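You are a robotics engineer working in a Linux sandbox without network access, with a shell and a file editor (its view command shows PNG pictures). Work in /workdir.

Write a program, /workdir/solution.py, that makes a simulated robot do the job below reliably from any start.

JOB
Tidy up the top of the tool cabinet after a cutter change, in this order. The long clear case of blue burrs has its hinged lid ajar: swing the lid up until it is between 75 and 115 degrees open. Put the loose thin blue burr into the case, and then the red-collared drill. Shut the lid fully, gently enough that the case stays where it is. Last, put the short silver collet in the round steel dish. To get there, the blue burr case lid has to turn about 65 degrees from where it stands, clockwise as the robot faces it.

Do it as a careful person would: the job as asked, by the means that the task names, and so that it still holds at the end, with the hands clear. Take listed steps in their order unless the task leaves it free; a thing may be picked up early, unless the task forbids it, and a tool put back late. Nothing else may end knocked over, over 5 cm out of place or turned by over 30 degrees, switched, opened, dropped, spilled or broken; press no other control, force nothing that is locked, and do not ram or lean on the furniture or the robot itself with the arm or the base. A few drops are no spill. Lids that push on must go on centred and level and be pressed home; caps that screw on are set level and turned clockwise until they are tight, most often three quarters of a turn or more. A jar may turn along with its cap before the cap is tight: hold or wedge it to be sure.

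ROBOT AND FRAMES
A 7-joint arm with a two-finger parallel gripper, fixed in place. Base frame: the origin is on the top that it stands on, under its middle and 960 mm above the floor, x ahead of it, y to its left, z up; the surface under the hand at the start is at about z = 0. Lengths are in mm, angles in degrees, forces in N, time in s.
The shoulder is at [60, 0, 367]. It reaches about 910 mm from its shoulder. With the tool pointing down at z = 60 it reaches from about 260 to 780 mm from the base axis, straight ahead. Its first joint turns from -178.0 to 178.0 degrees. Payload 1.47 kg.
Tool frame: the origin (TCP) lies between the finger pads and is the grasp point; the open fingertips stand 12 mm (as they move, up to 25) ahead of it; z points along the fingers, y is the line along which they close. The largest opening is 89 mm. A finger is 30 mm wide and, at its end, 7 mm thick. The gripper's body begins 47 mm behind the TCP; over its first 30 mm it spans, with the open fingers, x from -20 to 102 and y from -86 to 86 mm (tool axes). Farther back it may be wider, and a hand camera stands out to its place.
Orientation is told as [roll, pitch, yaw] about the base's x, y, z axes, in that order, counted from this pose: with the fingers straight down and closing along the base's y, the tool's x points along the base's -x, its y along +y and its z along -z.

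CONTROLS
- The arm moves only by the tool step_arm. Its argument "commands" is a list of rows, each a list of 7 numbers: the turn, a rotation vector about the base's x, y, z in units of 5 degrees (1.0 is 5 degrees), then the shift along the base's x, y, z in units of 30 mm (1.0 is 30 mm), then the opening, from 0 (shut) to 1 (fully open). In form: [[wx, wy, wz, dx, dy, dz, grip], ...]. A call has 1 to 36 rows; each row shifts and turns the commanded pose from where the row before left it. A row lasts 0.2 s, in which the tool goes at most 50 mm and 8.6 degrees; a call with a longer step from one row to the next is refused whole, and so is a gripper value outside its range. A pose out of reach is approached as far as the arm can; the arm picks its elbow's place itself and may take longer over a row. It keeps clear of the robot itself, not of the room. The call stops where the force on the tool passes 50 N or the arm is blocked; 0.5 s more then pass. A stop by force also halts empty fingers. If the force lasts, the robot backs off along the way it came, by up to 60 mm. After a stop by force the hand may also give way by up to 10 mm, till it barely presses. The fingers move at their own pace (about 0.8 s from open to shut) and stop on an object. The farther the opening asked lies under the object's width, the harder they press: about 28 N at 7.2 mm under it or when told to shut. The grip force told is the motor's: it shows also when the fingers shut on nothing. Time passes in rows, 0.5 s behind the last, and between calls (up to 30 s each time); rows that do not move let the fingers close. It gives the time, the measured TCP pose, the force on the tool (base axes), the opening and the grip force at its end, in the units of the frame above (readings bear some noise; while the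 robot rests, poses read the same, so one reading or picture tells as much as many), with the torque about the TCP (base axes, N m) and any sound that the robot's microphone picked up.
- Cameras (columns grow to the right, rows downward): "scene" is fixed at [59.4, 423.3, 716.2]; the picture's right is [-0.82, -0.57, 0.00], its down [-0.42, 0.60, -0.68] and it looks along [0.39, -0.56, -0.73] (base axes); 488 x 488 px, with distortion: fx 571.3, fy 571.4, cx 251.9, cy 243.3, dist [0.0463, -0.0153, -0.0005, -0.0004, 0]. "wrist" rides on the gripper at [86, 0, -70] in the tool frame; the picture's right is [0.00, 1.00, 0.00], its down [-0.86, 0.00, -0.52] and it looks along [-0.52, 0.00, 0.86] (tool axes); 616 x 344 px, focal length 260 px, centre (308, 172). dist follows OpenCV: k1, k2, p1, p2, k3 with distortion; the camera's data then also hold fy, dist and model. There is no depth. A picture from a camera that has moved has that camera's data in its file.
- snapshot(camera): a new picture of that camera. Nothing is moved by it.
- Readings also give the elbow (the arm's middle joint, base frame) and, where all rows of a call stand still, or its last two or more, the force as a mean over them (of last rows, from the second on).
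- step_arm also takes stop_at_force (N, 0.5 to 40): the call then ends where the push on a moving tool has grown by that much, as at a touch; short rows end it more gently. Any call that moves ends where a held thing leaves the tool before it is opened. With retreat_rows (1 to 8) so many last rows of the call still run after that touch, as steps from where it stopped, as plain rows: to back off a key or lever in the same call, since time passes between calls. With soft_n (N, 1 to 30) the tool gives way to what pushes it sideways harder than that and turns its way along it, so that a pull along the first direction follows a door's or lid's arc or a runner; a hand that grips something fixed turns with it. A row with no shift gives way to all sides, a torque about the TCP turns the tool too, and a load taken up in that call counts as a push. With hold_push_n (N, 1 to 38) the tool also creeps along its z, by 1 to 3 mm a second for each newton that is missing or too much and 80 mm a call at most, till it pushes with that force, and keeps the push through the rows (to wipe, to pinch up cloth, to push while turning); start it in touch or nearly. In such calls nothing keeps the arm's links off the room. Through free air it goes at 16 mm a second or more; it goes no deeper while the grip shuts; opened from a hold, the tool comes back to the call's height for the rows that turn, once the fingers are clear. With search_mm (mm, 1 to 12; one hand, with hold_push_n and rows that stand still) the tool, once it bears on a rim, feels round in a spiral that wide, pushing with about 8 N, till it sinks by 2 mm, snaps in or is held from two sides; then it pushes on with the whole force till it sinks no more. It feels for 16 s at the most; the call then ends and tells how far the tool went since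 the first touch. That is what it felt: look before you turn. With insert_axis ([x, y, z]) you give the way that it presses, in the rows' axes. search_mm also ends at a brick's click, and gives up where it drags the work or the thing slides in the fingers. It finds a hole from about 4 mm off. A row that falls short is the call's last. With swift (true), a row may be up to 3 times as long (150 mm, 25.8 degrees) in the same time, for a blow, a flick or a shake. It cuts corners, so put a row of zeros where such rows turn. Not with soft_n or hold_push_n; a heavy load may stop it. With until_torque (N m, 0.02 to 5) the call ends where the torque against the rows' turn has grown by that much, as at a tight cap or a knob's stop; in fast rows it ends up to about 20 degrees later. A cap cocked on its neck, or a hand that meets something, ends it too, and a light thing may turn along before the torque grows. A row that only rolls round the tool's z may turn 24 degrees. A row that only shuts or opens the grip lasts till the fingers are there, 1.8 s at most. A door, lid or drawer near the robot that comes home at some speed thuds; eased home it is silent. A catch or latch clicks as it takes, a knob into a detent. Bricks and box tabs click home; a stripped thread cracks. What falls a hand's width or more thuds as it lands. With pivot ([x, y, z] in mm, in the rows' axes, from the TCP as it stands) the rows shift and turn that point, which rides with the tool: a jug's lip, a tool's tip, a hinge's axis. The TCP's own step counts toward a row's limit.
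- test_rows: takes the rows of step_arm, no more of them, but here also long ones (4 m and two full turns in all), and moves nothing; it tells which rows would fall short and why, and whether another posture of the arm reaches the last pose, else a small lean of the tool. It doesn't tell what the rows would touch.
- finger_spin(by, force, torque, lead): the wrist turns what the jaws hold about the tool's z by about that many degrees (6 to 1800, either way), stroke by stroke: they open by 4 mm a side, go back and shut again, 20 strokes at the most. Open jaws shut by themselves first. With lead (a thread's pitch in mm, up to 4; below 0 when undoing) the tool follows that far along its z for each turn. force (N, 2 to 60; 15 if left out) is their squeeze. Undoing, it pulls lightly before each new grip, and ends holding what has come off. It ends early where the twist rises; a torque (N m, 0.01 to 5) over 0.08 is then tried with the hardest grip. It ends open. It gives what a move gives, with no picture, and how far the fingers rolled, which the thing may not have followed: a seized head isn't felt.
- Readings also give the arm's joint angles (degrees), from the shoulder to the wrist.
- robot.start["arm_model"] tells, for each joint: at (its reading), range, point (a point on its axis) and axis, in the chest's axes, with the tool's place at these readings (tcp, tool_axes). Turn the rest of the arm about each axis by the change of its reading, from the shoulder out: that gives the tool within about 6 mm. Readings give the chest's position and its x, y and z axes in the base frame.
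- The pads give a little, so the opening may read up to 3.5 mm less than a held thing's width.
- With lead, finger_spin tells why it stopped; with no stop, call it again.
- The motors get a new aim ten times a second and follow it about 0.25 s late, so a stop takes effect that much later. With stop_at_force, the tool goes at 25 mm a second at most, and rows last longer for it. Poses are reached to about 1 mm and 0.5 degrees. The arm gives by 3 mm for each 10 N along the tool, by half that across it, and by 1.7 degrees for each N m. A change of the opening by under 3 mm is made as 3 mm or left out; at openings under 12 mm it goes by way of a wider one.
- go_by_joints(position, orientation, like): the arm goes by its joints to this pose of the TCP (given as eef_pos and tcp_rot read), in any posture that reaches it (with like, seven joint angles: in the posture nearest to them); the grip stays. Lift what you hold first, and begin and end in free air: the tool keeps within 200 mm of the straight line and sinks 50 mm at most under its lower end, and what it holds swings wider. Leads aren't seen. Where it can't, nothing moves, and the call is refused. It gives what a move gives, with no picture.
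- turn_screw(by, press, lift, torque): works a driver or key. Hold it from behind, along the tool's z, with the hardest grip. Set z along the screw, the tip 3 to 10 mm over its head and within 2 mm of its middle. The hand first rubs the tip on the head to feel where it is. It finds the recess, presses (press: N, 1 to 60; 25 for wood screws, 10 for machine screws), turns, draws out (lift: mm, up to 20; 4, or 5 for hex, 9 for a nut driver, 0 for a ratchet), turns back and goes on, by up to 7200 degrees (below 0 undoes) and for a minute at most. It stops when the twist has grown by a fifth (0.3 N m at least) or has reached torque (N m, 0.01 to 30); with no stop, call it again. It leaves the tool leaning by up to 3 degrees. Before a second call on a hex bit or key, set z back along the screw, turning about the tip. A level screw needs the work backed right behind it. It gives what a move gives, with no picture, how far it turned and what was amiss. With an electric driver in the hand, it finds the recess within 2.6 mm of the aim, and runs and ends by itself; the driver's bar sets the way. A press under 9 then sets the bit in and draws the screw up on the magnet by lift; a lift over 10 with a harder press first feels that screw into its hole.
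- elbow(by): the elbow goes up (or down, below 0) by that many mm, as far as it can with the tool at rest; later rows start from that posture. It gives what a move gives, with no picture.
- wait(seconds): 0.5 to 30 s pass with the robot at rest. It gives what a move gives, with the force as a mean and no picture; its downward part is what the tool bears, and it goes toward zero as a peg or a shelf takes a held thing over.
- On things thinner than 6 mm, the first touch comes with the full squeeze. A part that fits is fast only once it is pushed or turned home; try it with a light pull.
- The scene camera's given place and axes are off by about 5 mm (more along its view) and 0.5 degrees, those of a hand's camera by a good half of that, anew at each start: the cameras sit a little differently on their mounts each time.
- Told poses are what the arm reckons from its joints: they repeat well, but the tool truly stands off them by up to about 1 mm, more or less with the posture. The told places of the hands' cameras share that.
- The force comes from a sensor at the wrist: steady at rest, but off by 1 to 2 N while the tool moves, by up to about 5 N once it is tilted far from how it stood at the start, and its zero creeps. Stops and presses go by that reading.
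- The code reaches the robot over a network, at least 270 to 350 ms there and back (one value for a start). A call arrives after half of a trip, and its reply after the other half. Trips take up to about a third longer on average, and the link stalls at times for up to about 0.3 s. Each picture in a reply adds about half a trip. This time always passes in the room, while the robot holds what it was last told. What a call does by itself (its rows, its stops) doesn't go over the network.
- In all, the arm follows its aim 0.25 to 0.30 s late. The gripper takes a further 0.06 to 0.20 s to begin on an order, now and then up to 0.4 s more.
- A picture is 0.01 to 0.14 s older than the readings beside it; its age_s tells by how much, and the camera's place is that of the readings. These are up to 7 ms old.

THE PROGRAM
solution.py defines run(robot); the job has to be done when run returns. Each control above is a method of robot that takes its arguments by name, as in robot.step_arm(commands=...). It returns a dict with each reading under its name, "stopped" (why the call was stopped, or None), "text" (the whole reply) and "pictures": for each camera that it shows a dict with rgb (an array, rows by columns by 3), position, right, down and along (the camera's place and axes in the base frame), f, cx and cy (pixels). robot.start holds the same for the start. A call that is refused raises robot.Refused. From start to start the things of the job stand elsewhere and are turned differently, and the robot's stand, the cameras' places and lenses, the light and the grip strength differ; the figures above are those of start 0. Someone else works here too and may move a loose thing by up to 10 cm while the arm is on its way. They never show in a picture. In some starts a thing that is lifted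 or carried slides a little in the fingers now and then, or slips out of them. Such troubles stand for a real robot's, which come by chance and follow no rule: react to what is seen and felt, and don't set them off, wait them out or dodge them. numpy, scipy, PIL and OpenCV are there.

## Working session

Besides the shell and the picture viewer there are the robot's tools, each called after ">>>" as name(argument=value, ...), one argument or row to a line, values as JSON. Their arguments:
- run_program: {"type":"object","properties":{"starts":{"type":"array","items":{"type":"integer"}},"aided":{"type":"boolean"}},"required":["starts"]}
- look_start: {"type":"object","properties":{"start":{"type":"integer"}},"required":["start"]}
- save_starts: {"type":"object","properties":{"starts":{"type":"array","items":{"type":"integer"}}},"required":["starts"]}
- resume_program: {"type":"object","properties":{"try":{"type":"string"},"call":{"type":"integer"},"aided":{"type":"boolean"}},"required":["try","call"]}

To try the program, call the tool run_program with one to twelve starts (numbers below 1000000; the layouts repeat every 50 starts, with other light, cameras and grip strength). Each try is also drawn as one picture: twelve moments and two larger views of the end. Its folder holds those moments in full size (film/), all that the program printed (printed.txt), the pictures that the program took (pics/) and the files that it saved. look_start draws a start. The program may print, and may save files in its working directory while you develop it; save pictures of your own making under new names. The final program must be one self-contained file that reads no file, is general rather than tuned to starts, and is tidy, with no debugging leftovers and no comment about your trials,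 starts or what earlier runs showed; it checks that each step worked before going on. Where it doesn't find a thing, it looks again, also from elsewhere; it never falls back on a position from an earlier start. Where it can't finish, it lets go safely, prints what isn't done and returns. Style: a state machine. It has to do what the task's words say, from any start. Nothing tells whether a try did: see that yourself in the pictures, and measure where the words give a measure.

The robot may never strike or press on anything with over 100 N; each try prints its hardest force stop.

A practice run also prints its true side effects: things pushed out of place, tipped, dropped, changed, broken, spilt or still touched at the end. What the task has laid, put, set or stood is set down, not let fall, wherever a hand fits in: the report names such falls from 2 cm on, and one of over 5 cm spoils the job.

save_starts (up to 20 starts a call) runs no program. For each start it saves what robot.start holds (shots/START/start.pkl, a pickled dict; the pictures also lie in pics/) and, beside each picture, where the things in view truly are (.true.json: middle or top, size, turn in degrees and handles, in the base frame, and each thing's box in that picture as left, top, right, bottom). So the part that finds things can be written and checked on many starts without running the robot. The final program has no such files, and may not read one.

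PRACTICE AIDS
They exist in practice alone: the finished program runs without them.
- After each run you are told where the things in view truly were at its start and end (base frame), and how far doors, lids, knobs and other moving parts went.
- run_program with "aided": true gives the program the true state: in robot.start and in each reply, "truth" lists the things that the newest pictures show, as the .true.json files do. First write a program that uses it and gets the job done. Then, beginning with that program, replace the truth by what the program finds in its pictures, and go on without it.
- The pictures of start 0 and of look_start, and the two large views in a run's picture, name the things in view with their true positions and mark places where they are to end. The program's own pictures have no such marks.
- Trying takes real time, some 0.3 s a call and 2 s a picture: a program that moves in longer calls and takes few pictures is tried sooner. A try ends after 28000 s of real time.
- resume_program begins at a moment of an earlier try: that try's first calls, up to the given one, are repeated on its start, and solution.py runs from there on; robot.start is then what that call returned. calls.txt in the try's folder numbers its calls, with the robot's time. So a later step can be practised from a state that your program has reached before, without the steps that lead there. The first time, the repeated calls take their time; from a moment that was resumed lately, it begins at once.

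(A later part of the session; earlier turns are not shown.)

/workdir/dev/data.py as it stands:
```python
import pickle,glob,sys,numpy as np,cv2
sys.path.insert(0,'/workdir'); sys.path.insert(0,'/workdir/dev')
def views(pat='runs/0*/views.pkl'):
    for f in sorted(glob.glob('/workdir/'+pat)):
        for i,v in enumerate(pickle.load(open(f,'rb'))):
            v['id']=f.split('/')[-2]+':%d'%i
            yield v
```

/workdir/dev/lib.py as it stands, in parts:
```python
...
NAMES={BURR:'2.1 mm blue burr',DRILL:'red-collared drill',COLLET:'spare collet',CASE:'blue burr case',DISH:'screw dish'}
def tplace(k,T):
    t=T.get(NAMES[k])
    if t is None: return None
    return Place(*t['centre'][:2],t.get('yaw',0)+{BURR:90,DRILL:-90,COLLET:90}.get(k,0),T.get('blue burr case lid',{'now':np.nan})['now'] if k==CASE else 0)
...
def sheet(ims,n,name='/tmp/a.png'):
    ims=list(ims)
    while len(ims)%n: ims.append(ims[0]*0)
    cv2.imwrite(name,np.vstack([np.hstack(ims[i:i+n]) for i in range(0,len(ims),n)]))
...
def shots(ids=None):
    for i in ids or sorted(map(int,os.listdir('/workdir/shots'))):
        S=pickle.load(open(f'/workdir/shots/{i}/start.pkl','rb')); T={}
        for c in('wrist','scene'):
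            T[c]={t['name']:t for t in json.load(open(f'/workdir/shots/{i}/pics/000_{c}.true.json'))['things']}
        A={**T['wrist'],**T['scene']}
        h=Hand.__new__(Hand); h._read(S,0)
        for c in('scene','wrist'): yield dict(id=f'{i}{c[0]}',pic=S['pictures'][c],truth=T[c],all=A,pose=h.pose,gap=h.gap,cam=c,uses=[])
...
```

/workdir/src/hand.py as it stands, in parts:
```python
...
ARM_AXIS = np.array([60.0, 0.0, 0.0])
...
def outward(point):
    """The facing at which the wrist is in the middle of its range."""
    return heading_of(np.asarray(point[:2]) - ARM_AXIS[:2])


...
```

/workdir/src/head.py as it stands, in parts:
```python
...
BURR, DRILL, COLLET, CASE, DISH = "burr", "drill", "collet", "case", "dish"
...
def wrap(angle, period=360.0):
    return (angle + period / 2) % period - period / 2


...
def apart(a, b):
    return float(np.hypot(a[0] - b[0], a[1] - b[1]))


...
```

```bash
cd /workdir && cat mk.sh dev/hack.py dev/faults.py dev/watch.py dev/spy.py; ls runs | tail -30; ls shots | wc -l
```

```text
#!/bin/sh
cd /workdir
case $1 in
aid) cat src/head.py src/hand.py src/job.py dev/spy.py dev/aid.py > solution.py;;
dev) cat src/head.py src/hand.py src/see.py src/job.py dev/spy.py dev/watch.py > solution.py;;
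*) cat src/head.py src/hand.py src/see.py src/job.py > solution.py;;
esac
python3 -c "import solution"

# ---- dev: forced faults
_carry=Job.carry; DONE=set()
def _c(self,goal,facing):
    k=self.todo[0]; h=self.hand
    if k not in DONE and k in FAULT:
        DONE.add(k)
        if k==COLLET:
            d=self.places[DISH]; _carry(self,at_height(d,0)+FAULT[k]*along(heading_of(at_height(h.pose,0)-at_height(d,0))),facing)
        else:
            _carry(self,goal,facing); across,_=self.free_slot(k)
            h.move(pose_by([self.held_as.x,0,tip_length(h.gap)],self.places[CASE].world([across,FAULT[k],self.mat+CARRY_TIP]),facing),step=12)
        h.set_gap(h.gap+15); h.set_gap(0); print('[forced drop]',end=' '); self.check_hold()
    _carry(self,goal,facing)
Job.carry=_c
_run=run
def run(robot):
    global FAULT
    c=things(robot.start).get(NAMES[CASE])['centre']
    FAULT=FAULTS[min(FAULTS,key=lambda p:apart(p,c))]
    if 'blind' in FAULT: Eyes.survey=lambda s,k,p:{}
    print(FAULT); _run(robot)
FAULTS={(417,83):{BURR:12,COLLET:28},(393,181):{BURR:25,COLLET:62},(332,177):{DRILL:10,COLLET:44},(189,-381):{'blind':1,DRILL:22},(350,149):{'blind':1,DRILL:35}}

# ---------------------------------------------------------------- dev: compares the eyes with the truth, which the job never gets
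import pickle
NAMES={BURR:'2.1 mm blue burr',DRILL:'red-collared drill',COLLET:'spare collet',CASE:'blue burr case',DISH:'screw dish'}
STATE=['']; LOG=[]; ALL={}; NOTE=open('eyes.txt','w')
def things(L): return {t['name']:t for t in (L['truth']['things'] if isinstance(L['truth'],dict) else L['truth'])} if 'truth' in L else {}
def tplace(k,T):
    t=T.get(NAMES[k])
    return t and Place(*t['centre'][:2],t.get('yaw',0)+{BURR:90,DRILL:-90,COLLET:90}.get(k,0),ALL.get('blue burr case lid',{'now':0})['now'] if k==CASE else 0)
def _view(self,camera,mount):
    L=self.robot.snapshot(camera=camera); T=things(L); ALL.update(T)
    LOG.append(dict(pic=L['pictures'][camera],truth=T,pose=self.hand.pose.copy(),gap=self.hand.gap,cam=camera,uses=[],state=STATE[:],mount=mount.copy(),grey=self.grey[camera]))
    v=View(L['pictures'][camera],mount,self.grey[camera]); v.n=len(LOG)-1; return v
Eyes.view=_view
def _cmp(tag,k,v,p):
    t=tplace(k,LOG[v.n]['truth']); big=False
    if p is None: s='NONE'; big=t is not None and tag!='find' or k==CASE
    elif t is None: s='unseen '+str(np.round(p)); big=bool(LOG[v.n]['truth'])
    else:
        l=t.local(at_height(p,0)); e=np.array([l[0],l[1],wrap(p.heading-t.heading,180 if k!=CASE else 360)*(k!=DISH),p.lid-t.lid]); s=str(e.round(1))
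        big=(np.abs(e)>{CASE:[3,3,2,5],DISH:[6,6,1,1],COLLET:[7,4,35,1]}.get(k,[3.5,3,8,1])).any() and (k!=CASE or LOG[v.n]['mount'].any())
    print(v.n,STATE[0],tag,k,s,file=NOTE,flush=True)
    if big: print(f'[{v.n} {tag} {k} {s}]',end=' ')
def _wrap(name,after):
    f=getattr(Eyes,name)
    def g(self,*a):
        r=f(self,*a); after(self,r,*a); return r
    setattr(Eyes,name,g)
def _use(v,*u): LOG[v.n]['uses'].append(u)
def _pl(P): return {k:tuple(map(float,p)) for k,p in P.items()}
_wrap('search',lambda s,r,k,v,P:(_use(v,'search',k,P.get(k) and tuple(P[k]),_pl(P)),_cmp('search',k,v,r)))
_wrap('find',lambda s,r,k,v,P,rad:(_use(v,'find',k,tuple(P[k]),rad,_pl(P)),_cmp('find',k,v,r)))
def _cal(s,r,V,c):
    for v in V: _use(v,'cal',CASE,tuple(c))
    _cmp('cal',CASE,V[0],r); print('mount',s.mount.round(1),file=NOTE)
_wrap('calibrate',_cal)
def _sv(s,r,kinds,P):
    for k in kinds:
        t=tplace(k,ALL); p=r.get(k)
        if p is None or t is not None and apart(p,t)>25: print(f'[scene {k} {p and np.round(p[:2])}]',end=' ')
_wrap('survey',_sv)
def _hand(s,r,k,v,g):
    _use(v,'hand',k,tuple(g)); t=LOG[v.n]['truth'].get(NAMES[k]); q=s.hand_in(v)
    print(f'[hand guess {g.x:.1f} seen {r.x:.1f}/{wrap(r.heading-g.heading):.0f}',t and 'true %.1f z%.1f tilt %d'%(Place(*q[[0,1,5]]).local(t['centre'])[0],t['centre'][2]-q[2]+tip_length(s.hand.gap),t['tilt']),end='] ')
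_wrap('in_hand',_hand)
def _case(s,r,k,v,c):
    _use(v,'case',k,tuple(c)); t=ALL.get(NAMES[k])
    print('[bed',r and (float(r.x),float(r.y)),t and (tplace(CASE,ALL).local(t['centre']).round(1).tolist(),t['tilt']),'lid %.0f'%c.lid,end='] ')
_wrap('in_case',_case)
_aa=area_added
def area_added(a,b):
    r=_aa(a,b); print('[added %d]'%r,end=' '); return r
_wrap('glints',lambda s,r,v,d:(_use(v,'glint',COLLET,tuple(d)),r or print(f'[{v.n} no glint]',end=' ')))
def _trace(name):
    f=getattr(Job,name)
    def g(self):
        STATE[0]=name+':'+(self.todo[0] if self.todo else '')
        print('>',name if name in('survey','recover','open_lid','shut_lid') else STATE[0],end=' ')
        return f(self)
    setattr(Job,name,g)
for _n in 'survey open_lid pick make_room lay_in_case check_case shut_lid lay_in_dish check_dish recover'.split(): _trace(_n)
def run(robot):
    ALL.update(things(robot.start))
    try: Job(Spy(robot)).run()
    finally: pickle.dump(LOG,open('views.pkl','wb'))

class Spy:
    def __init__(s,r): s.r=r; s.start=r.start; s.Refused=r.Refused; s.f=open('log.txt','w'); s.n=0
    def __getattr__(s,name):
        def g(**k):
            s.n+=1
            L=getattr(s.r,name)(**k)
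            if 'eef_pos' in L:
                print(s.n,STATE[0],name[:4],len(k.get('commands',[])),k.get('stop_at_force',''),L['eef_pos'],[round(v) for v in L['tcp_rot']],'F',L['wrist_force'],'gap',L['finger_gap'],'J',[int(j) for j in L['joint angles']],L['clock'],(L['stopped'] or '')[:70],[l[:120] for l in L['text'].split('\n') if l.split(':')[0] not in L or 'heard' in l if not l.startswith(('joints allow','stopped in'))] or '',file=s.f,flush=True)
            else: print(s.n,STATE[0],name,L['text'][:110] if name=='test_rows' else k,file=s.f,flush=True)
            return L
        return g
023_start9
024_start15
024_start16
024_start17
024_start18
024_start19
024_start20
024_start21
024_start22
024_start23
024_start24
024_start25
024_start26
025_start27
025_start28
025_start29
025_start30
025_start31
025_start32
025_start33
025_start34
025_start35
025_start36
025_start37
025_start38
026_start0
026_start1
026_start2
026_start4
026_start9
40
```

```bash
cd /workdir && cat dev/lib.py; python3 - <<'E'
import pickle,json,glob,numpy as np
for s in range(40):
    d=pickle.load(open(f'shots/{s}/start.pkl','rb'))
    t=json.load(open(glob.glob(f'shots/{s}/pics/*scene*.true.json')[0]))
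    if s==0: print(json.dumps(t)[:2500])
E
```

```text
import sys; sys.path.insert(0,'/workdir/dev')
from data import *
exec(''.join(open(f'/workdir/src/{n}.py').read() for n in('head','hand','see')),globals())
NAMES={BURR:'2.1 mm blue burr',DRILL:'red-collared drill',COLLET:'spare collet',CASE:'blue burr case',DISH:'screw dish'}
def tplace(k,T):
    t=T.get(NAMES[k])
    if t is None: return None
    return Place(*t['centre'][:2],t.get('yaw',0)+{BURR:90,DRILL:-90,COLLET:90}.get(k,0),T.get('blue burr case lid',{'now':np.nan})['now'] if k==CASE else 0)
def mkview(v,mount=None,grey=0):
    V=View(v['pic'],np.zeros(6) if mount is None else mount,grey)
    if v['cam']=='wrist': V=V.without(finger_bodies(v['pose'],v['gap']))
    return V
def sheet(ims,n,name='/tmp/a.png'):
    ims=list(ims)
    while len(ims)%n: ims.append(ims[0]*0)
    cv2.imwrite(name,np.vstack([np.hstack(ims[i:i+n]) for i in range(0,len(ims),n)]))
def runs(pat='runs/0*/views.pkl'):
    R={}
    for v in views(pat): R.setdefault(v['id'].split(':')[0],[]).append(v)
    return R

import json,os
def shots(ids=None):
    for i in ids or sorted(map(int,os.listdir('/workdir/shots'))):
        S=pickle.load(open(f'/workdir/shots/{i}/start.pkl','rb')); T={}
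        for c in('wrist','scene'):
            T[c]={t['name']:t for t in json.load(open(f'/workdir/shots/{i}/pics/000_{c}.true.json'))['things']}
        A={**T['wrist'],**T['scene']}
        h=Hand.__new__(Hand); h._read(S,0)
        for c in('scene','wrist'): yield dict(id=f'{i}{c[0]}',pic=S['pictures'][c],truth=T[c],all=A,pose=h.pose,gap=h.gap,cam=c,uses=[])
def grey_of(V,c): return float(np.nanmedian(V.sample(blur(V.warmth,1),np.vstack([ring(c,r,0) for r in(70,85)]))))
{"time_s": 0.0, "things": [{"name": "blue burr case lid", "centre": [420.0, 77.0, 28.0], "handles": [[409.0, 98.0, 40.0]], "moves": "turns", "axis": [0.88, 0.47, 0.0], "pivot": [429.0, 59.0, 8.0], "now": 29.9, "shut_open": [0.0, 175.0], "box": [151, 310, 215, 334]}, {"name": "2.1 mm blue burr", "centre": [430.0, 220.0, 1.0], "size": [3.0, 3.0, 38.0], "yaw": 180.0, "tilt": 90, "foot_top_z": [0.0, 3.0], "box": [100, 388, 122, 410]}, {"name": "blue burr case", "centre": [417.0, 83.0, 7.0], "size": [84.0, 52.0, 14.0], "yaw": 28.0, "tilt": 0, "foot_top_z": [0.0, 14.0], "box": [152, 312, 215, 351]}, {"name": "red-collared drill", "centre": [350.0, 220.0, 3.0], "size": [7.0, 6.0, 38.0], "yaw": 180.0, "tilt": 90, "foot_top_z": [-2.0, 8.0], "box": [146, 419, 166, 443]}, {"name": "spare collet", "centre": [350.0, -11.0, 5.0], "size": [11.0, 10.0, 18.0], "yaw": 180.0, "tilt": 90, "foot_top_z": [0.0, 10.0], "box": [252, 305, 263, 317]}, {"name": "screw dish", "centre": [487.0, -110.0, 11.0], "size": [91.0, 91.0, 21.0], "yaw": -12.0, "tilt": 0, "foot_top_z": [0.0, 21.0], "box": [197, 210, 252, 252]}, {"name": "1.8 mm blue burr", "centre": [435.0, 88.0, 7.0], "size": [3.0, 3.0, 38.0], "yaw": 28.0, "tilt": 90, "foot_top_z": [6.0, 9.0], "box": [169, 317, 176, 339]}, {"name": "1.7 mm blue burr", "centre": [429.0, 84.0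, 7.0], "size": [3.0, 3.0, 38.0], "yaw": 28.0, "tilt": 90, "foot_top_z": [6.0, 9.0], "box": [174, 317, 181, 340]}, {"name": "1.6 mm blue burr", "centre": [422.0, 81.0, 7.0], "size": [3.0, 3.0, 38.0], "yaw": 28.0, "tilt": 90, "foot_top_z": [6.0, 9.0], "box": [179, 318, 186, 340]}, {"name": "1.5 mm blue burr", "centre": [416.0, 78.0, 7.0], "size": [3.0, 3.0, 38.0], "yaw": 28.0, "tilt": 90, "foot_top_z": [6.0, 9.0], "box": [184, 318, 191, 340]}, {"name": "1.4 mm blue burr", "centre": [409.0, 74.0, 7.0], "size": [3.0, 3.0, 38.0], "yaw": 28.0, "tilt": 90, "foot_top_z": [6.0, 9.0], "box": [189, 319, 196, 341]}, {"name": "1.2 mm blue burr", "centre": [403.0, 71.0, 7.0], "size": [3.0, 3.0, 38.0], "yaw": 28.0, "tilt": 90, "foot_top_z": [6.0, 9.0], "box": [194, 320, 200, 341]}, {"name": "collared gold burr", "centre": [396.0, 67.0, 7.0], "size": [3.0, 3.0, 38.0], "yaw": 28.0, "tilt": 90, "foot_top_z": [6.0, 9.0], "box": [199, 320, 205, 342]}, {"name": "1.0 mm blue burr", "centre": [390.0, 64.0, 7.0], "size": [3.0, 3.0, 38.0], "yaw": 28.0, "tilt": 90, "foot_top_z": [6.0, 9.0], "box": [204, 321, 210, 342]}, {"name": "spare nut", "centre": [484.0, -87.0, 4.0], "size": [12.
```

```bash
cd /workdir/dev && python3 - <<'E'
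from lib import *
for v in shots():
    if v['cam']!='scene': continue
    A=v['all']; q=v['pose']
    P={k:tplace(k,A) for k in NAMES}
    c=P[CASE]
    print(v['id'],'start',q[:3].round(),'fac',round(q[5]),'az',round(outward(q)),'| case',np.round(c[:2]),'az',round(outward(c)),'d',round(apart(q,c)),'| max d',round(max(apart(q,p) for p in P.values() if p)), 'cam',np.round(v['pic']['position']))
E
```

```text
0s start [437.  92. 300.] fac 180 az 14 | case [417.  83.] az 13 d 22 | max d 208 cam [ 59. 423. 716.]
1s start [462. -22. 296.] fac -180 az -3 | case [393. 181.] az 29 d 215 | max d 313 cam [975. 205. 523.]
2s start [ 508. -164.  274.] fac -180 az -20 | case [332. 177.] az 33 d 384 | max d 482 cam [583. 619. 632.]
3s start [339. 391. 290.] fac -180 az 54 | case [412. 152.] az 23 d 250 | max d 492 cam [ 621. -270.  772.]
4s start [ 300. -412.  342.] fac -180 az -60 | case [ 189. -381.] az -71 d 115 | max d 291 cam [-347. -272.  768.]
5s start [468. 256. 256.] fac -180 az 32 | case [347. 178.] az 32 d 144 | max d 293 cam [ 688. -299.  657.]
6s start [461. -42. 267.] fac -180 az -6 | case [406. 179.] az 27 d 227 | max d 331 cam [-114.  523.  559.]
7s start [460. -47. 277.] fac -180 az -7 | case [410. 181.] az 27 d 234 | max d 336 cam [ 21. 622. 539.]
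8s start [193. 417. 281.] fac 180 az 72 | case [388. 127.] az 21 d 349 | max d 426 cam [ 877. -562.  749.]
9s start [177. 475. 265.] fac 180 az 76 | case [350. 149.] az 27 d 369 | max d 525 cam [ 518. -430.  675.]
10s start [411. 341. 340.] fac -180 az 44 | case [383. 123.] az 21 d 220 | max d 357 cam [ 702. -238.  669.]
11s start [212. 415. 268.] fac -180 az 70 | case [395. 137.] az 22 d 333 | max d 540 cam [ 557. -273.  771.]
12s start [234. 310. 267.] fac 180 az 61 | case [421. 178.] az 26 d 229 | max d 442 cam [887.  85. 670.]
13s start [ 415. -206.  322.] fac -180 az -30 | case [ 323. -173.] az -33 d 97 | max d 306 cam [ 329. -666.  702.]
14s start [417. 201. 320.] fac -180 az 29 | case [373. 186.] az 31 d 46 | max d 202 cam [325. 697. 558.]
15s start [360. 130. 319.] fac -180 az 24 | case [402. 205.] az 31 d 86 | max d 156 cam [ 616. -252.  702.]
16s start [460.  56. 329.] fac 180 az 8 | case [398. 180.] az 28 d 138 | max d 240 cam [200. 665. 691.]
17s start [456. 278. 290.] fac 180 az 35 | case [411. 195.] az 29 d 95 | max d 262 cam [ 631. -257.  684.]
18s start [ 259. -280.  294.] fac -180 az -55 | case [ 363. -203.] az -34 d 129 | max d 289 cam [720.  69. 757.]
19s start [462. -37. 299.] fac -180 az -5 | case [405. 125.] az 20 d 171 | max d 280 cam [903.  86. 612.]
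20s start [392. 308. 304.] fac -180 az 43 | case [201. 385.] az 70 d 206 | max d 361 cam [103. 944. 535.]
21s start [460.  46. 271.] fac -180 az 7 | case [357. 135.] az 24 d 136 | max d 275 cam [-33. 408. 711.]
22s start [332. 268. 314.] fac -180 az 45 | case [392. 159.] az 26 d 124 | max d 237 cam [ 528. -317.  683.]
23s start [459.  62. 266.] fac 180 az 9 | case [ 332. -233.] az -41 d 321 | max d 485 cam [-168. -500.  620.]
24s start [528.  80. 243.] fac -180 az 10 | case [400. 173.] az 27 d 158 | max d 260 cam [793. 420. 678.]
25s start [ 474. -190.  310.] fac 180 az -25 | case [388. 135.] az 22 d 336 | max d 477 cam [767. 489. 602.]
26s start [ 440. -147.  294.] fac -180 az -21 | case [340.  74.] az 15 d 243 | max d 393 cam [509. 625. 632.]
27s start [356. 130. 333.] fac 180 az 24 | case [399. 180.] az 28 d 67 | max d 176 cam [923. 274. 567.]
28s start [410. 214. 322.] fac -180 az 31 | case [394. 122.] az 20 d 93 | max d 278 cam [ 749. -252.  659.]
29s start [444. 131. 338.] fac 180 az 19 | case [394. 120.] az 20 d 51 | max d 168 cam [124. 576. 672.]
30s start [236. 339. 250.] fac 180 az 63 | case [410. 150.] az 23 d 257 | max d 321 cam [ 584. -115.  735.]
31s start [ 423. -189.  317.] fac -180 az -28 | case [345. 112.] az 21 d 311 | max d 475 cam [731. -82. 768.]
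32s start [158. 375. 242.] fac 180 az 75 | case [360. 150.] az 27 d 302 | max d 483 cam [540. 718. 552.]
33s start [ 517. -133.  264.] fac 180 az -16 | case [344. 110.] az 21 d 299 | max d 458 cam [809. 183. 733.]
34s start [220. 416. 324.] fac 180 az 69 | case [364. 199.] az 33 d 261 | max d 478 cam [776.  26. 764.]
35s start [461.  39. 281.] fac 180 az 6 | case [411.  34.] az 6 d 50 | max d 243 cam [ 292. -418.  793.]
36s start [354. 387. 286.] fac -180 az 53 | case [292. 268.] az 49 d 134 | max d 364 cam [-286.  413.  598.]
37s start [428. 320. 341.] fac 180 az 41 | case [345. 110.] az 21 d 226 | max d 343 cam [859. 324. 621.]
38s start [461.  33. 285.] fac -180 az 5 | case [357. 127.] az 23 d 141 | max d 287 cam [ 60. 602. 610.]
39s start [156. 321. 307.] fac 180 az 73 | case [401. 189.] az 29 d 279 | max d 466 cam [ 578. -335.  743.]
```

```bash
cd /workdir/dev && python3 - <<'E'
from lib import *
ims=[]
for v in shots([0,4,5,7,9,12,14,17,21,23,28,33]):
    if v['cam']=='scene':
        im=cv2.cvtColor(v['pic']['rgb'],cv2.COLOR_RGB2BGR); im=cv2.resize(im,(400,400)); cv2.putText(im,v['id'],(5,20),0,0.7,(0,255,255),2); ims.append(im)
sheet(ims,4)
E
```

```text
(no output)
```

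View /tmp/a.png

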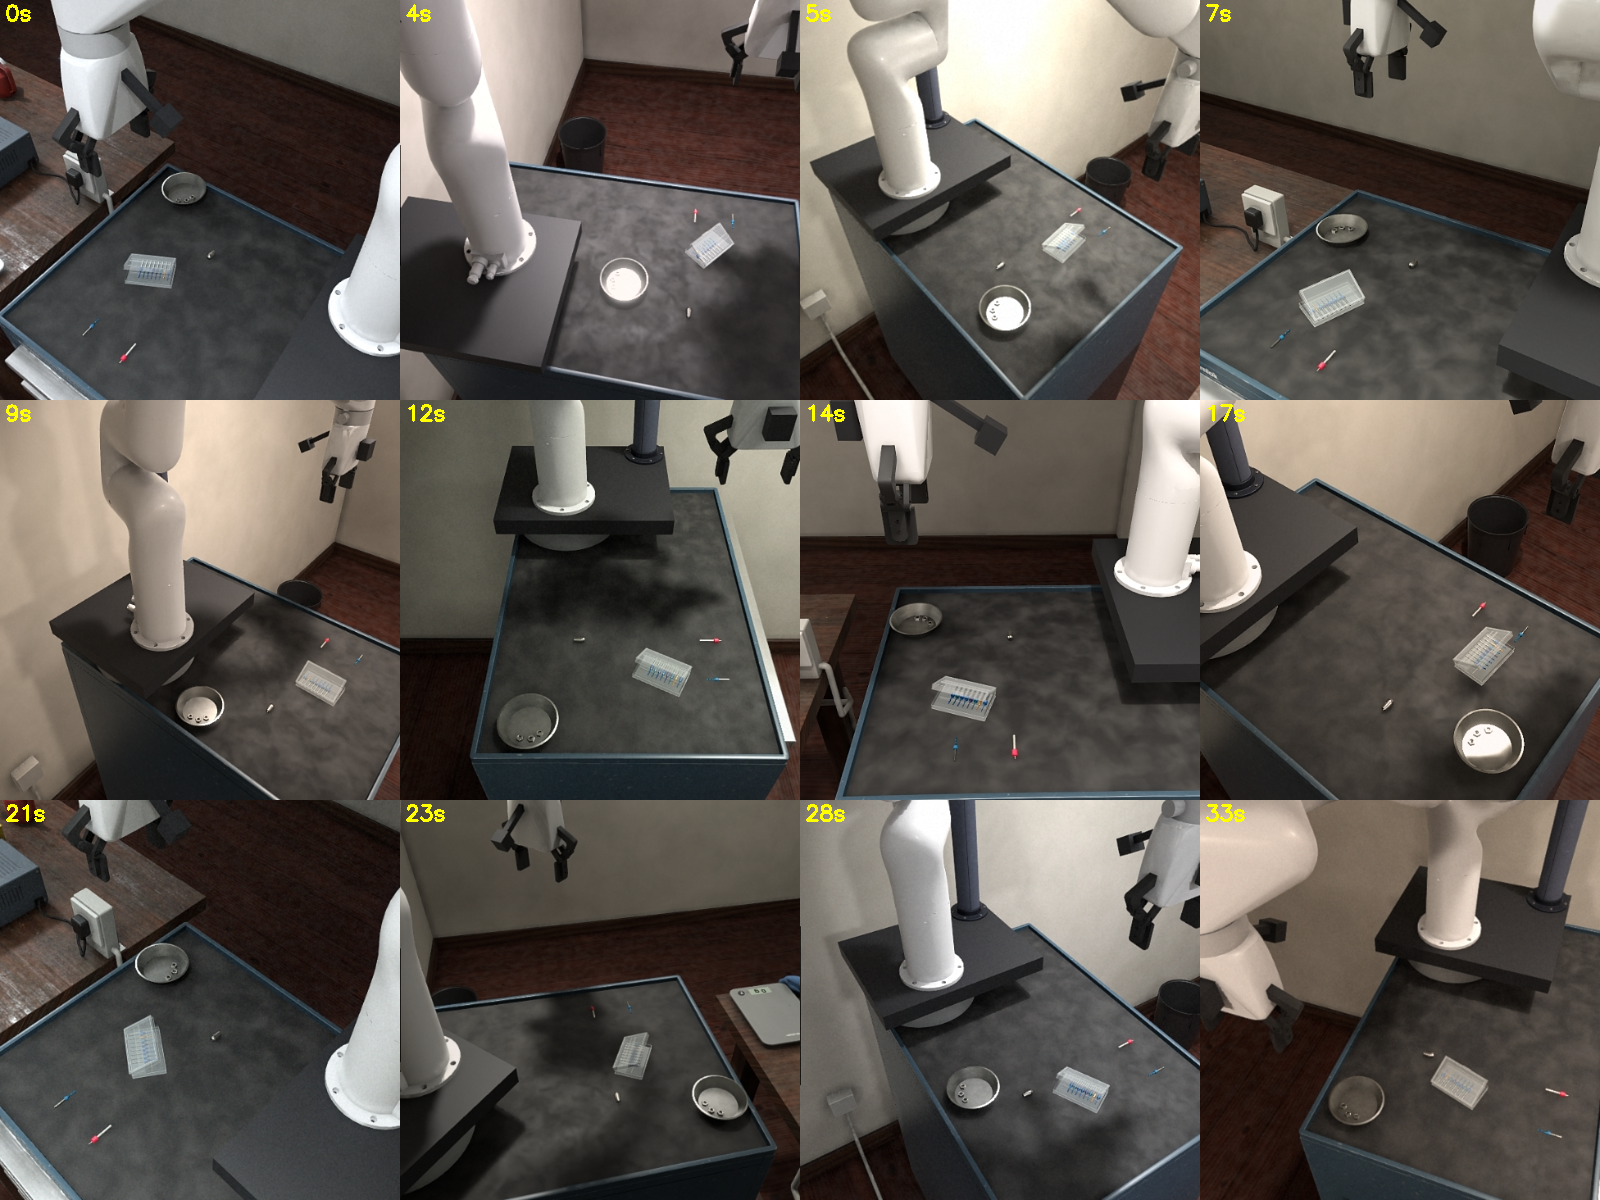

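```bash
cd /workdir/dev && python3 - <<'E'
from lib import *
for v in shots():
    if v['cam']!='scene': continue
    A=v['all']; p=v['pic']
    P={k:tplace(k,A) for k in NAMES}
    pos=np.array(p['position']); al=np.array(p['along'])
    aim=pos-al*pos[2]/al[2]
    print(v['id'],'aim',aim[:2].round(),'az',round(outward(aim)),'r',round(apart(aim,ARM_AXIS)),{k:round(apart(aim,x)) for k,x in P.items() if x}, 'az',{k:round(outward(x)) for k,x in P.items() if x}.values())
E
```

```text
0s aim [ 442. -127.] az -18 r 403 {'burr': 348, 'drill': 359, 'collet': 148, 'case': 212, 'dish': 48} az dict_values([31, 37, -2, 13, -14])
1s aim [122.  43.] az 35 r 75 {'burr': 383, 'drill': 322, 'collet': 228, 'case': 304, 'dish': 351} az dict_values([36, 43, 8, 29, -6])
2s aim [166. -40.] az -20 r 114 {'burr': 376, 'drill': 337, 'collet': 155, 'case': 273, 'dish': 124} az dict_values([40, 48, 9, 33, -9])
3s aim [253. 138.] az 36 r 237 {'burr': 195, 'drill': 127, 'collet': 178, 'case': 160, 'dish': 335} az dict_values([31, 37, -2, 23, -8])
4s aim [ 290. -152.] az -33 r 276 {'burr': 279, 'drill': 199, 'collet': 320, 'case': 250, 'dish': 223} az dict_values([-64, -59, -93, -71, -85])
5s aim [169. 182.] az 59 r 212 {'burr': 229, 'drill': 158, 'collet': 194, 'case': 178, 'dish': 297} az dict_values([40, 48, 9, 32, -4])
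6s aim [ 572. -103.] az -11 r 522 {'burr': 399, 'drill': 434, 'collet': 263, 'case': 327, 'dish': 136} az dict_values([36, 43, 8, 27, -8])
7s aim [ 461. -134.] az -18 r 423 {'burr': 405, 'drill': 419, 'collet': 205, 'case': 319, 'dish': 170} az dict_values([36, 43, 8, 27, 4])
8s aim [151. 359.] az 76 r 370 {'burr': 293, 'drill': 218, 'collet': 377, 'case': 332, 'dish': 424} az dict_values([36, 43, 8, 21, 16])
9s aim [-11. 228.] az 107 r 239 {'burr': 393, 'drill': 314, 'collet': 364, 'case': 370, 'dish': 347} az dict_values([40, 48, 9, 27, -20])
10s aim [221. 208.] az 52 r 263 {'burr': 210, 'drill': 130, 'collet': 254, 'case': 183, 'dish': 320} az dict_values([31, 37, -2, 21, 0])
11s aim [215. 168.] az 47 r 228 {'burr': 222, 'drill': 145, 'collet': 224, 'case': 183, 'dish': 352} az dict_values([31, 37, -2, 22, -6])
12s aim [249.  86.] az 25 r 208 {'burr': 258, 'drill': 209, 'collet': 112, 'case': 195, 'dish': 291} az dict_values([36, 43, 8, 26, -4])
13s aim [125.  46.] az 35 r 80 {'burr': 357, 'drill': 286, 'collet': 258, 'case': 295, 'dish': 238} az dict_values([-11, -4, -46, -33, -76])
14s aim [306. -77.] az -17 r 258 {'burr': 355, 'drill': 347, 'collet': 116, 'case': 271, 'dish': 180} az dict_values([40, 48, 9, 31, 1])
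15s aim [225. 191.] az 49 r 252 {'burr': 220, 'drill': 148, 'collet': 197, 'case': 178, 'dish': 264} az dict_values([36, 43, 8, 31, 9])
16s aim [320. -36.] az -8 r 263 {'burr': 325, 'drill': 307, 'collet': 81, 'case': 230, 'dish': 98} az dict_values([36, 43, 8, 28, 12])
17s aim [254. 207.] az 47 r 283 {'burr': 187, 'drill': 115, 'collet': 193, 'case': 158, 'dish': 273} az dict_values([36, 43, 8, 29, 10])
18s aim [ 179. -198.] az -59 r 231 {'burr': 328, 'drill': 295, 'collet': 99, 'case': 185, 'dish': 48} az dict_values([-15, -9, -46, -34, -70])
19s aim [128.  28.] az 22 r 73 {'burr': 358, 'drill': 294, 'collet': 225, 'case': 294, 'dish': 296} az dict_values([31, 37, -2, 20, -19])
20s aim [251. 173.] az 42 r 258 {'burr': 351, 'drill': 329, 'collet': 107, 'case': 218, 'dish': 284} az dict_values([84, 91, 60, 70, 64])
21s aim [373.  -7.] az -1 r 313 {'burr': 277, 'drill': 286, 'collet': 86, 'case': 143, 'dish': 93} az dict_values([40, 48, 9, 24, 0])
22s aim [269. 293.] az 55 r 360 {'burr': 162, 'drill': 84, 'collet': 267, 'case': 182, 'dish': 302} az dict_values([36, 43, 8, 26, 14])
23s aim [453. -94.] az -13 r 404 {'burr': 54, 'drill': 50, 'collet': 267, 'case': 184, 'dish': 336} az dict_values([-20, -15, -55, -41, -57])
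24s aim [268.  36.] az 10 r 211 {'burr': 285, 'drill': 248, 'collet': 82, 'case': 190, 'dish': 264} az dict_values([36, 43, 8, 27, 14])
25s aim [ 283. -100.] az -24 r 244 {'burr': 398, 'drill': 376, 'collet': 154, 'case': 257, 'dish': 64} az dict_values([36, 43, 8, 22, -10])
26s aim [263. -22.] az -6 r 204 {'burr': 268, 'drill': 244, 'collet': 39, 'case': 123, 'dish': 266} az dict_values([35, 43, -3, 15, 21])
27s aim [181.  53.] az 23 r 132 {'burr': 330, 'drill': 275, 'collet': 169, 'case': 252, 'dish': 314} az dict_values([36, 43, 8, 28, 3])
28s aim [105. 149.] az 73 r 155 {'burr': 347, 'drill': 274, 'collet': 269, 'case': 290, 'dish': 269} az dict_values([36, 43, 8, 20, -10])
29s aim [352. -32.] az -6 r 293 {'burr': 312, 'drill': 302, 'collet': 71, 'case': 158, 'dish': 139} az dict_values([36, 43, 8, 20, 1])
30s aim [194. 221.] az 59 r 259 {'burr': 241, 'drill': 163, 'collet': 240, 'case': 227, 'dish': 137} az dict_values([36, 43, 8, 23, 30])
31s aim [146.  52.] az 31 r 100 {'burr': 320, 'drill': 267, 'collet': 155, 'case': 208, 'dish': 246} az dict_values([40, 48, 9, 21, -9])
32s aim [169. -45.] az -22 r 118 {'burr': 379, 'drill': 341, 'collet': 155, 'case': 272, 'dish': 281} az dict_values([40, 48, 9, 27, -2])
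33s aim [177. -46.] az -21 r 126 {'burr': 375, 'drill': 339, 'collet': 149, 'case': 228, 'dish': 262} az dict_values([40, 48, 9, 21, -6])
34s aim [ 93. 144.] az 77 r 147 {'burr': 314, 'drill': 243, 'collet': 232, 'case': 277, 'dish': 268} az dict_values([40, 48, 9, 33, -16])
35s aim [185.  61.] az 26 r 139 {'burr': 268, 'drill': 198, 'collet': 205, 'case': 228, 'dish': 157} az dict_values([25, 30, -12, 6, -23])
36s aim [521. 113.] az 14 r 475 {'burr': 360, 'drill': 372, 'collet': 162, 'case': 277, 'dish': 194} az dict_values([61, 65, 24, 49, 5])
37s aim [139.  39.] az 26 r 88 {'burr': 334, 'drill': 281, 'collet': 161, 'case': 218, 'dish': 329} az dict_values([40, 48, 9, 21, -3])
38s aim [332. -63.] az -13 r 279 {'burr': 336, 'drill': 334, 'collet': 107, 'case': 191, 'dish': 139} az dict_values([40, 48, 9, 23, -3])
39s aim [237. 245.] az 54 r 302 {'burr': 195, 'drill': 116, 'collet': 235, 'case': 174, 'dish': 355} az dict_values([36, 43, 8, 29, 1])
```

```bash
cd /workdir/dev && python3 - <<'E'
from lib import *
S=[v for v in shots() if v['cam']=='scene']
for z in (0,100,150,200,250,300):
    D=[];DA=[];DM=[]
    for v in S:
        A=v['all']; p=v['pic']; P={k:tplace(k,A) for k in NAMES}
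        pos=np.array(p['position']); al=np.array(p['along'])
        aim=pos-al*(pos[2]-z)/al[2]
        m=np.mean([x[:2] for x in P.values()],0)
        D.append(apart(aim,P[CASE])); DA.append(abs(wrap(outward(aim)-outward(P[CASE])))); DM.append(apart(aim,m))
    print(z,np.round([np.mean(D),np.max(D),np.mean(DA),np.max(DA),np.mean(DM),np.max(DM)]))
E
```

```text
0 [230. 370.  31.  80. 221. 330.]
100 [140. 283.  13.  60. 128. 238.]
150 [110. 253.   9.  33.  94. 206.]
200 [105. 235.  10.  27.  89. 190.]
250 [129. 233.  16.  35. 118. 195.]
300 [168. 248.  22.  49. 160. 232.]
```

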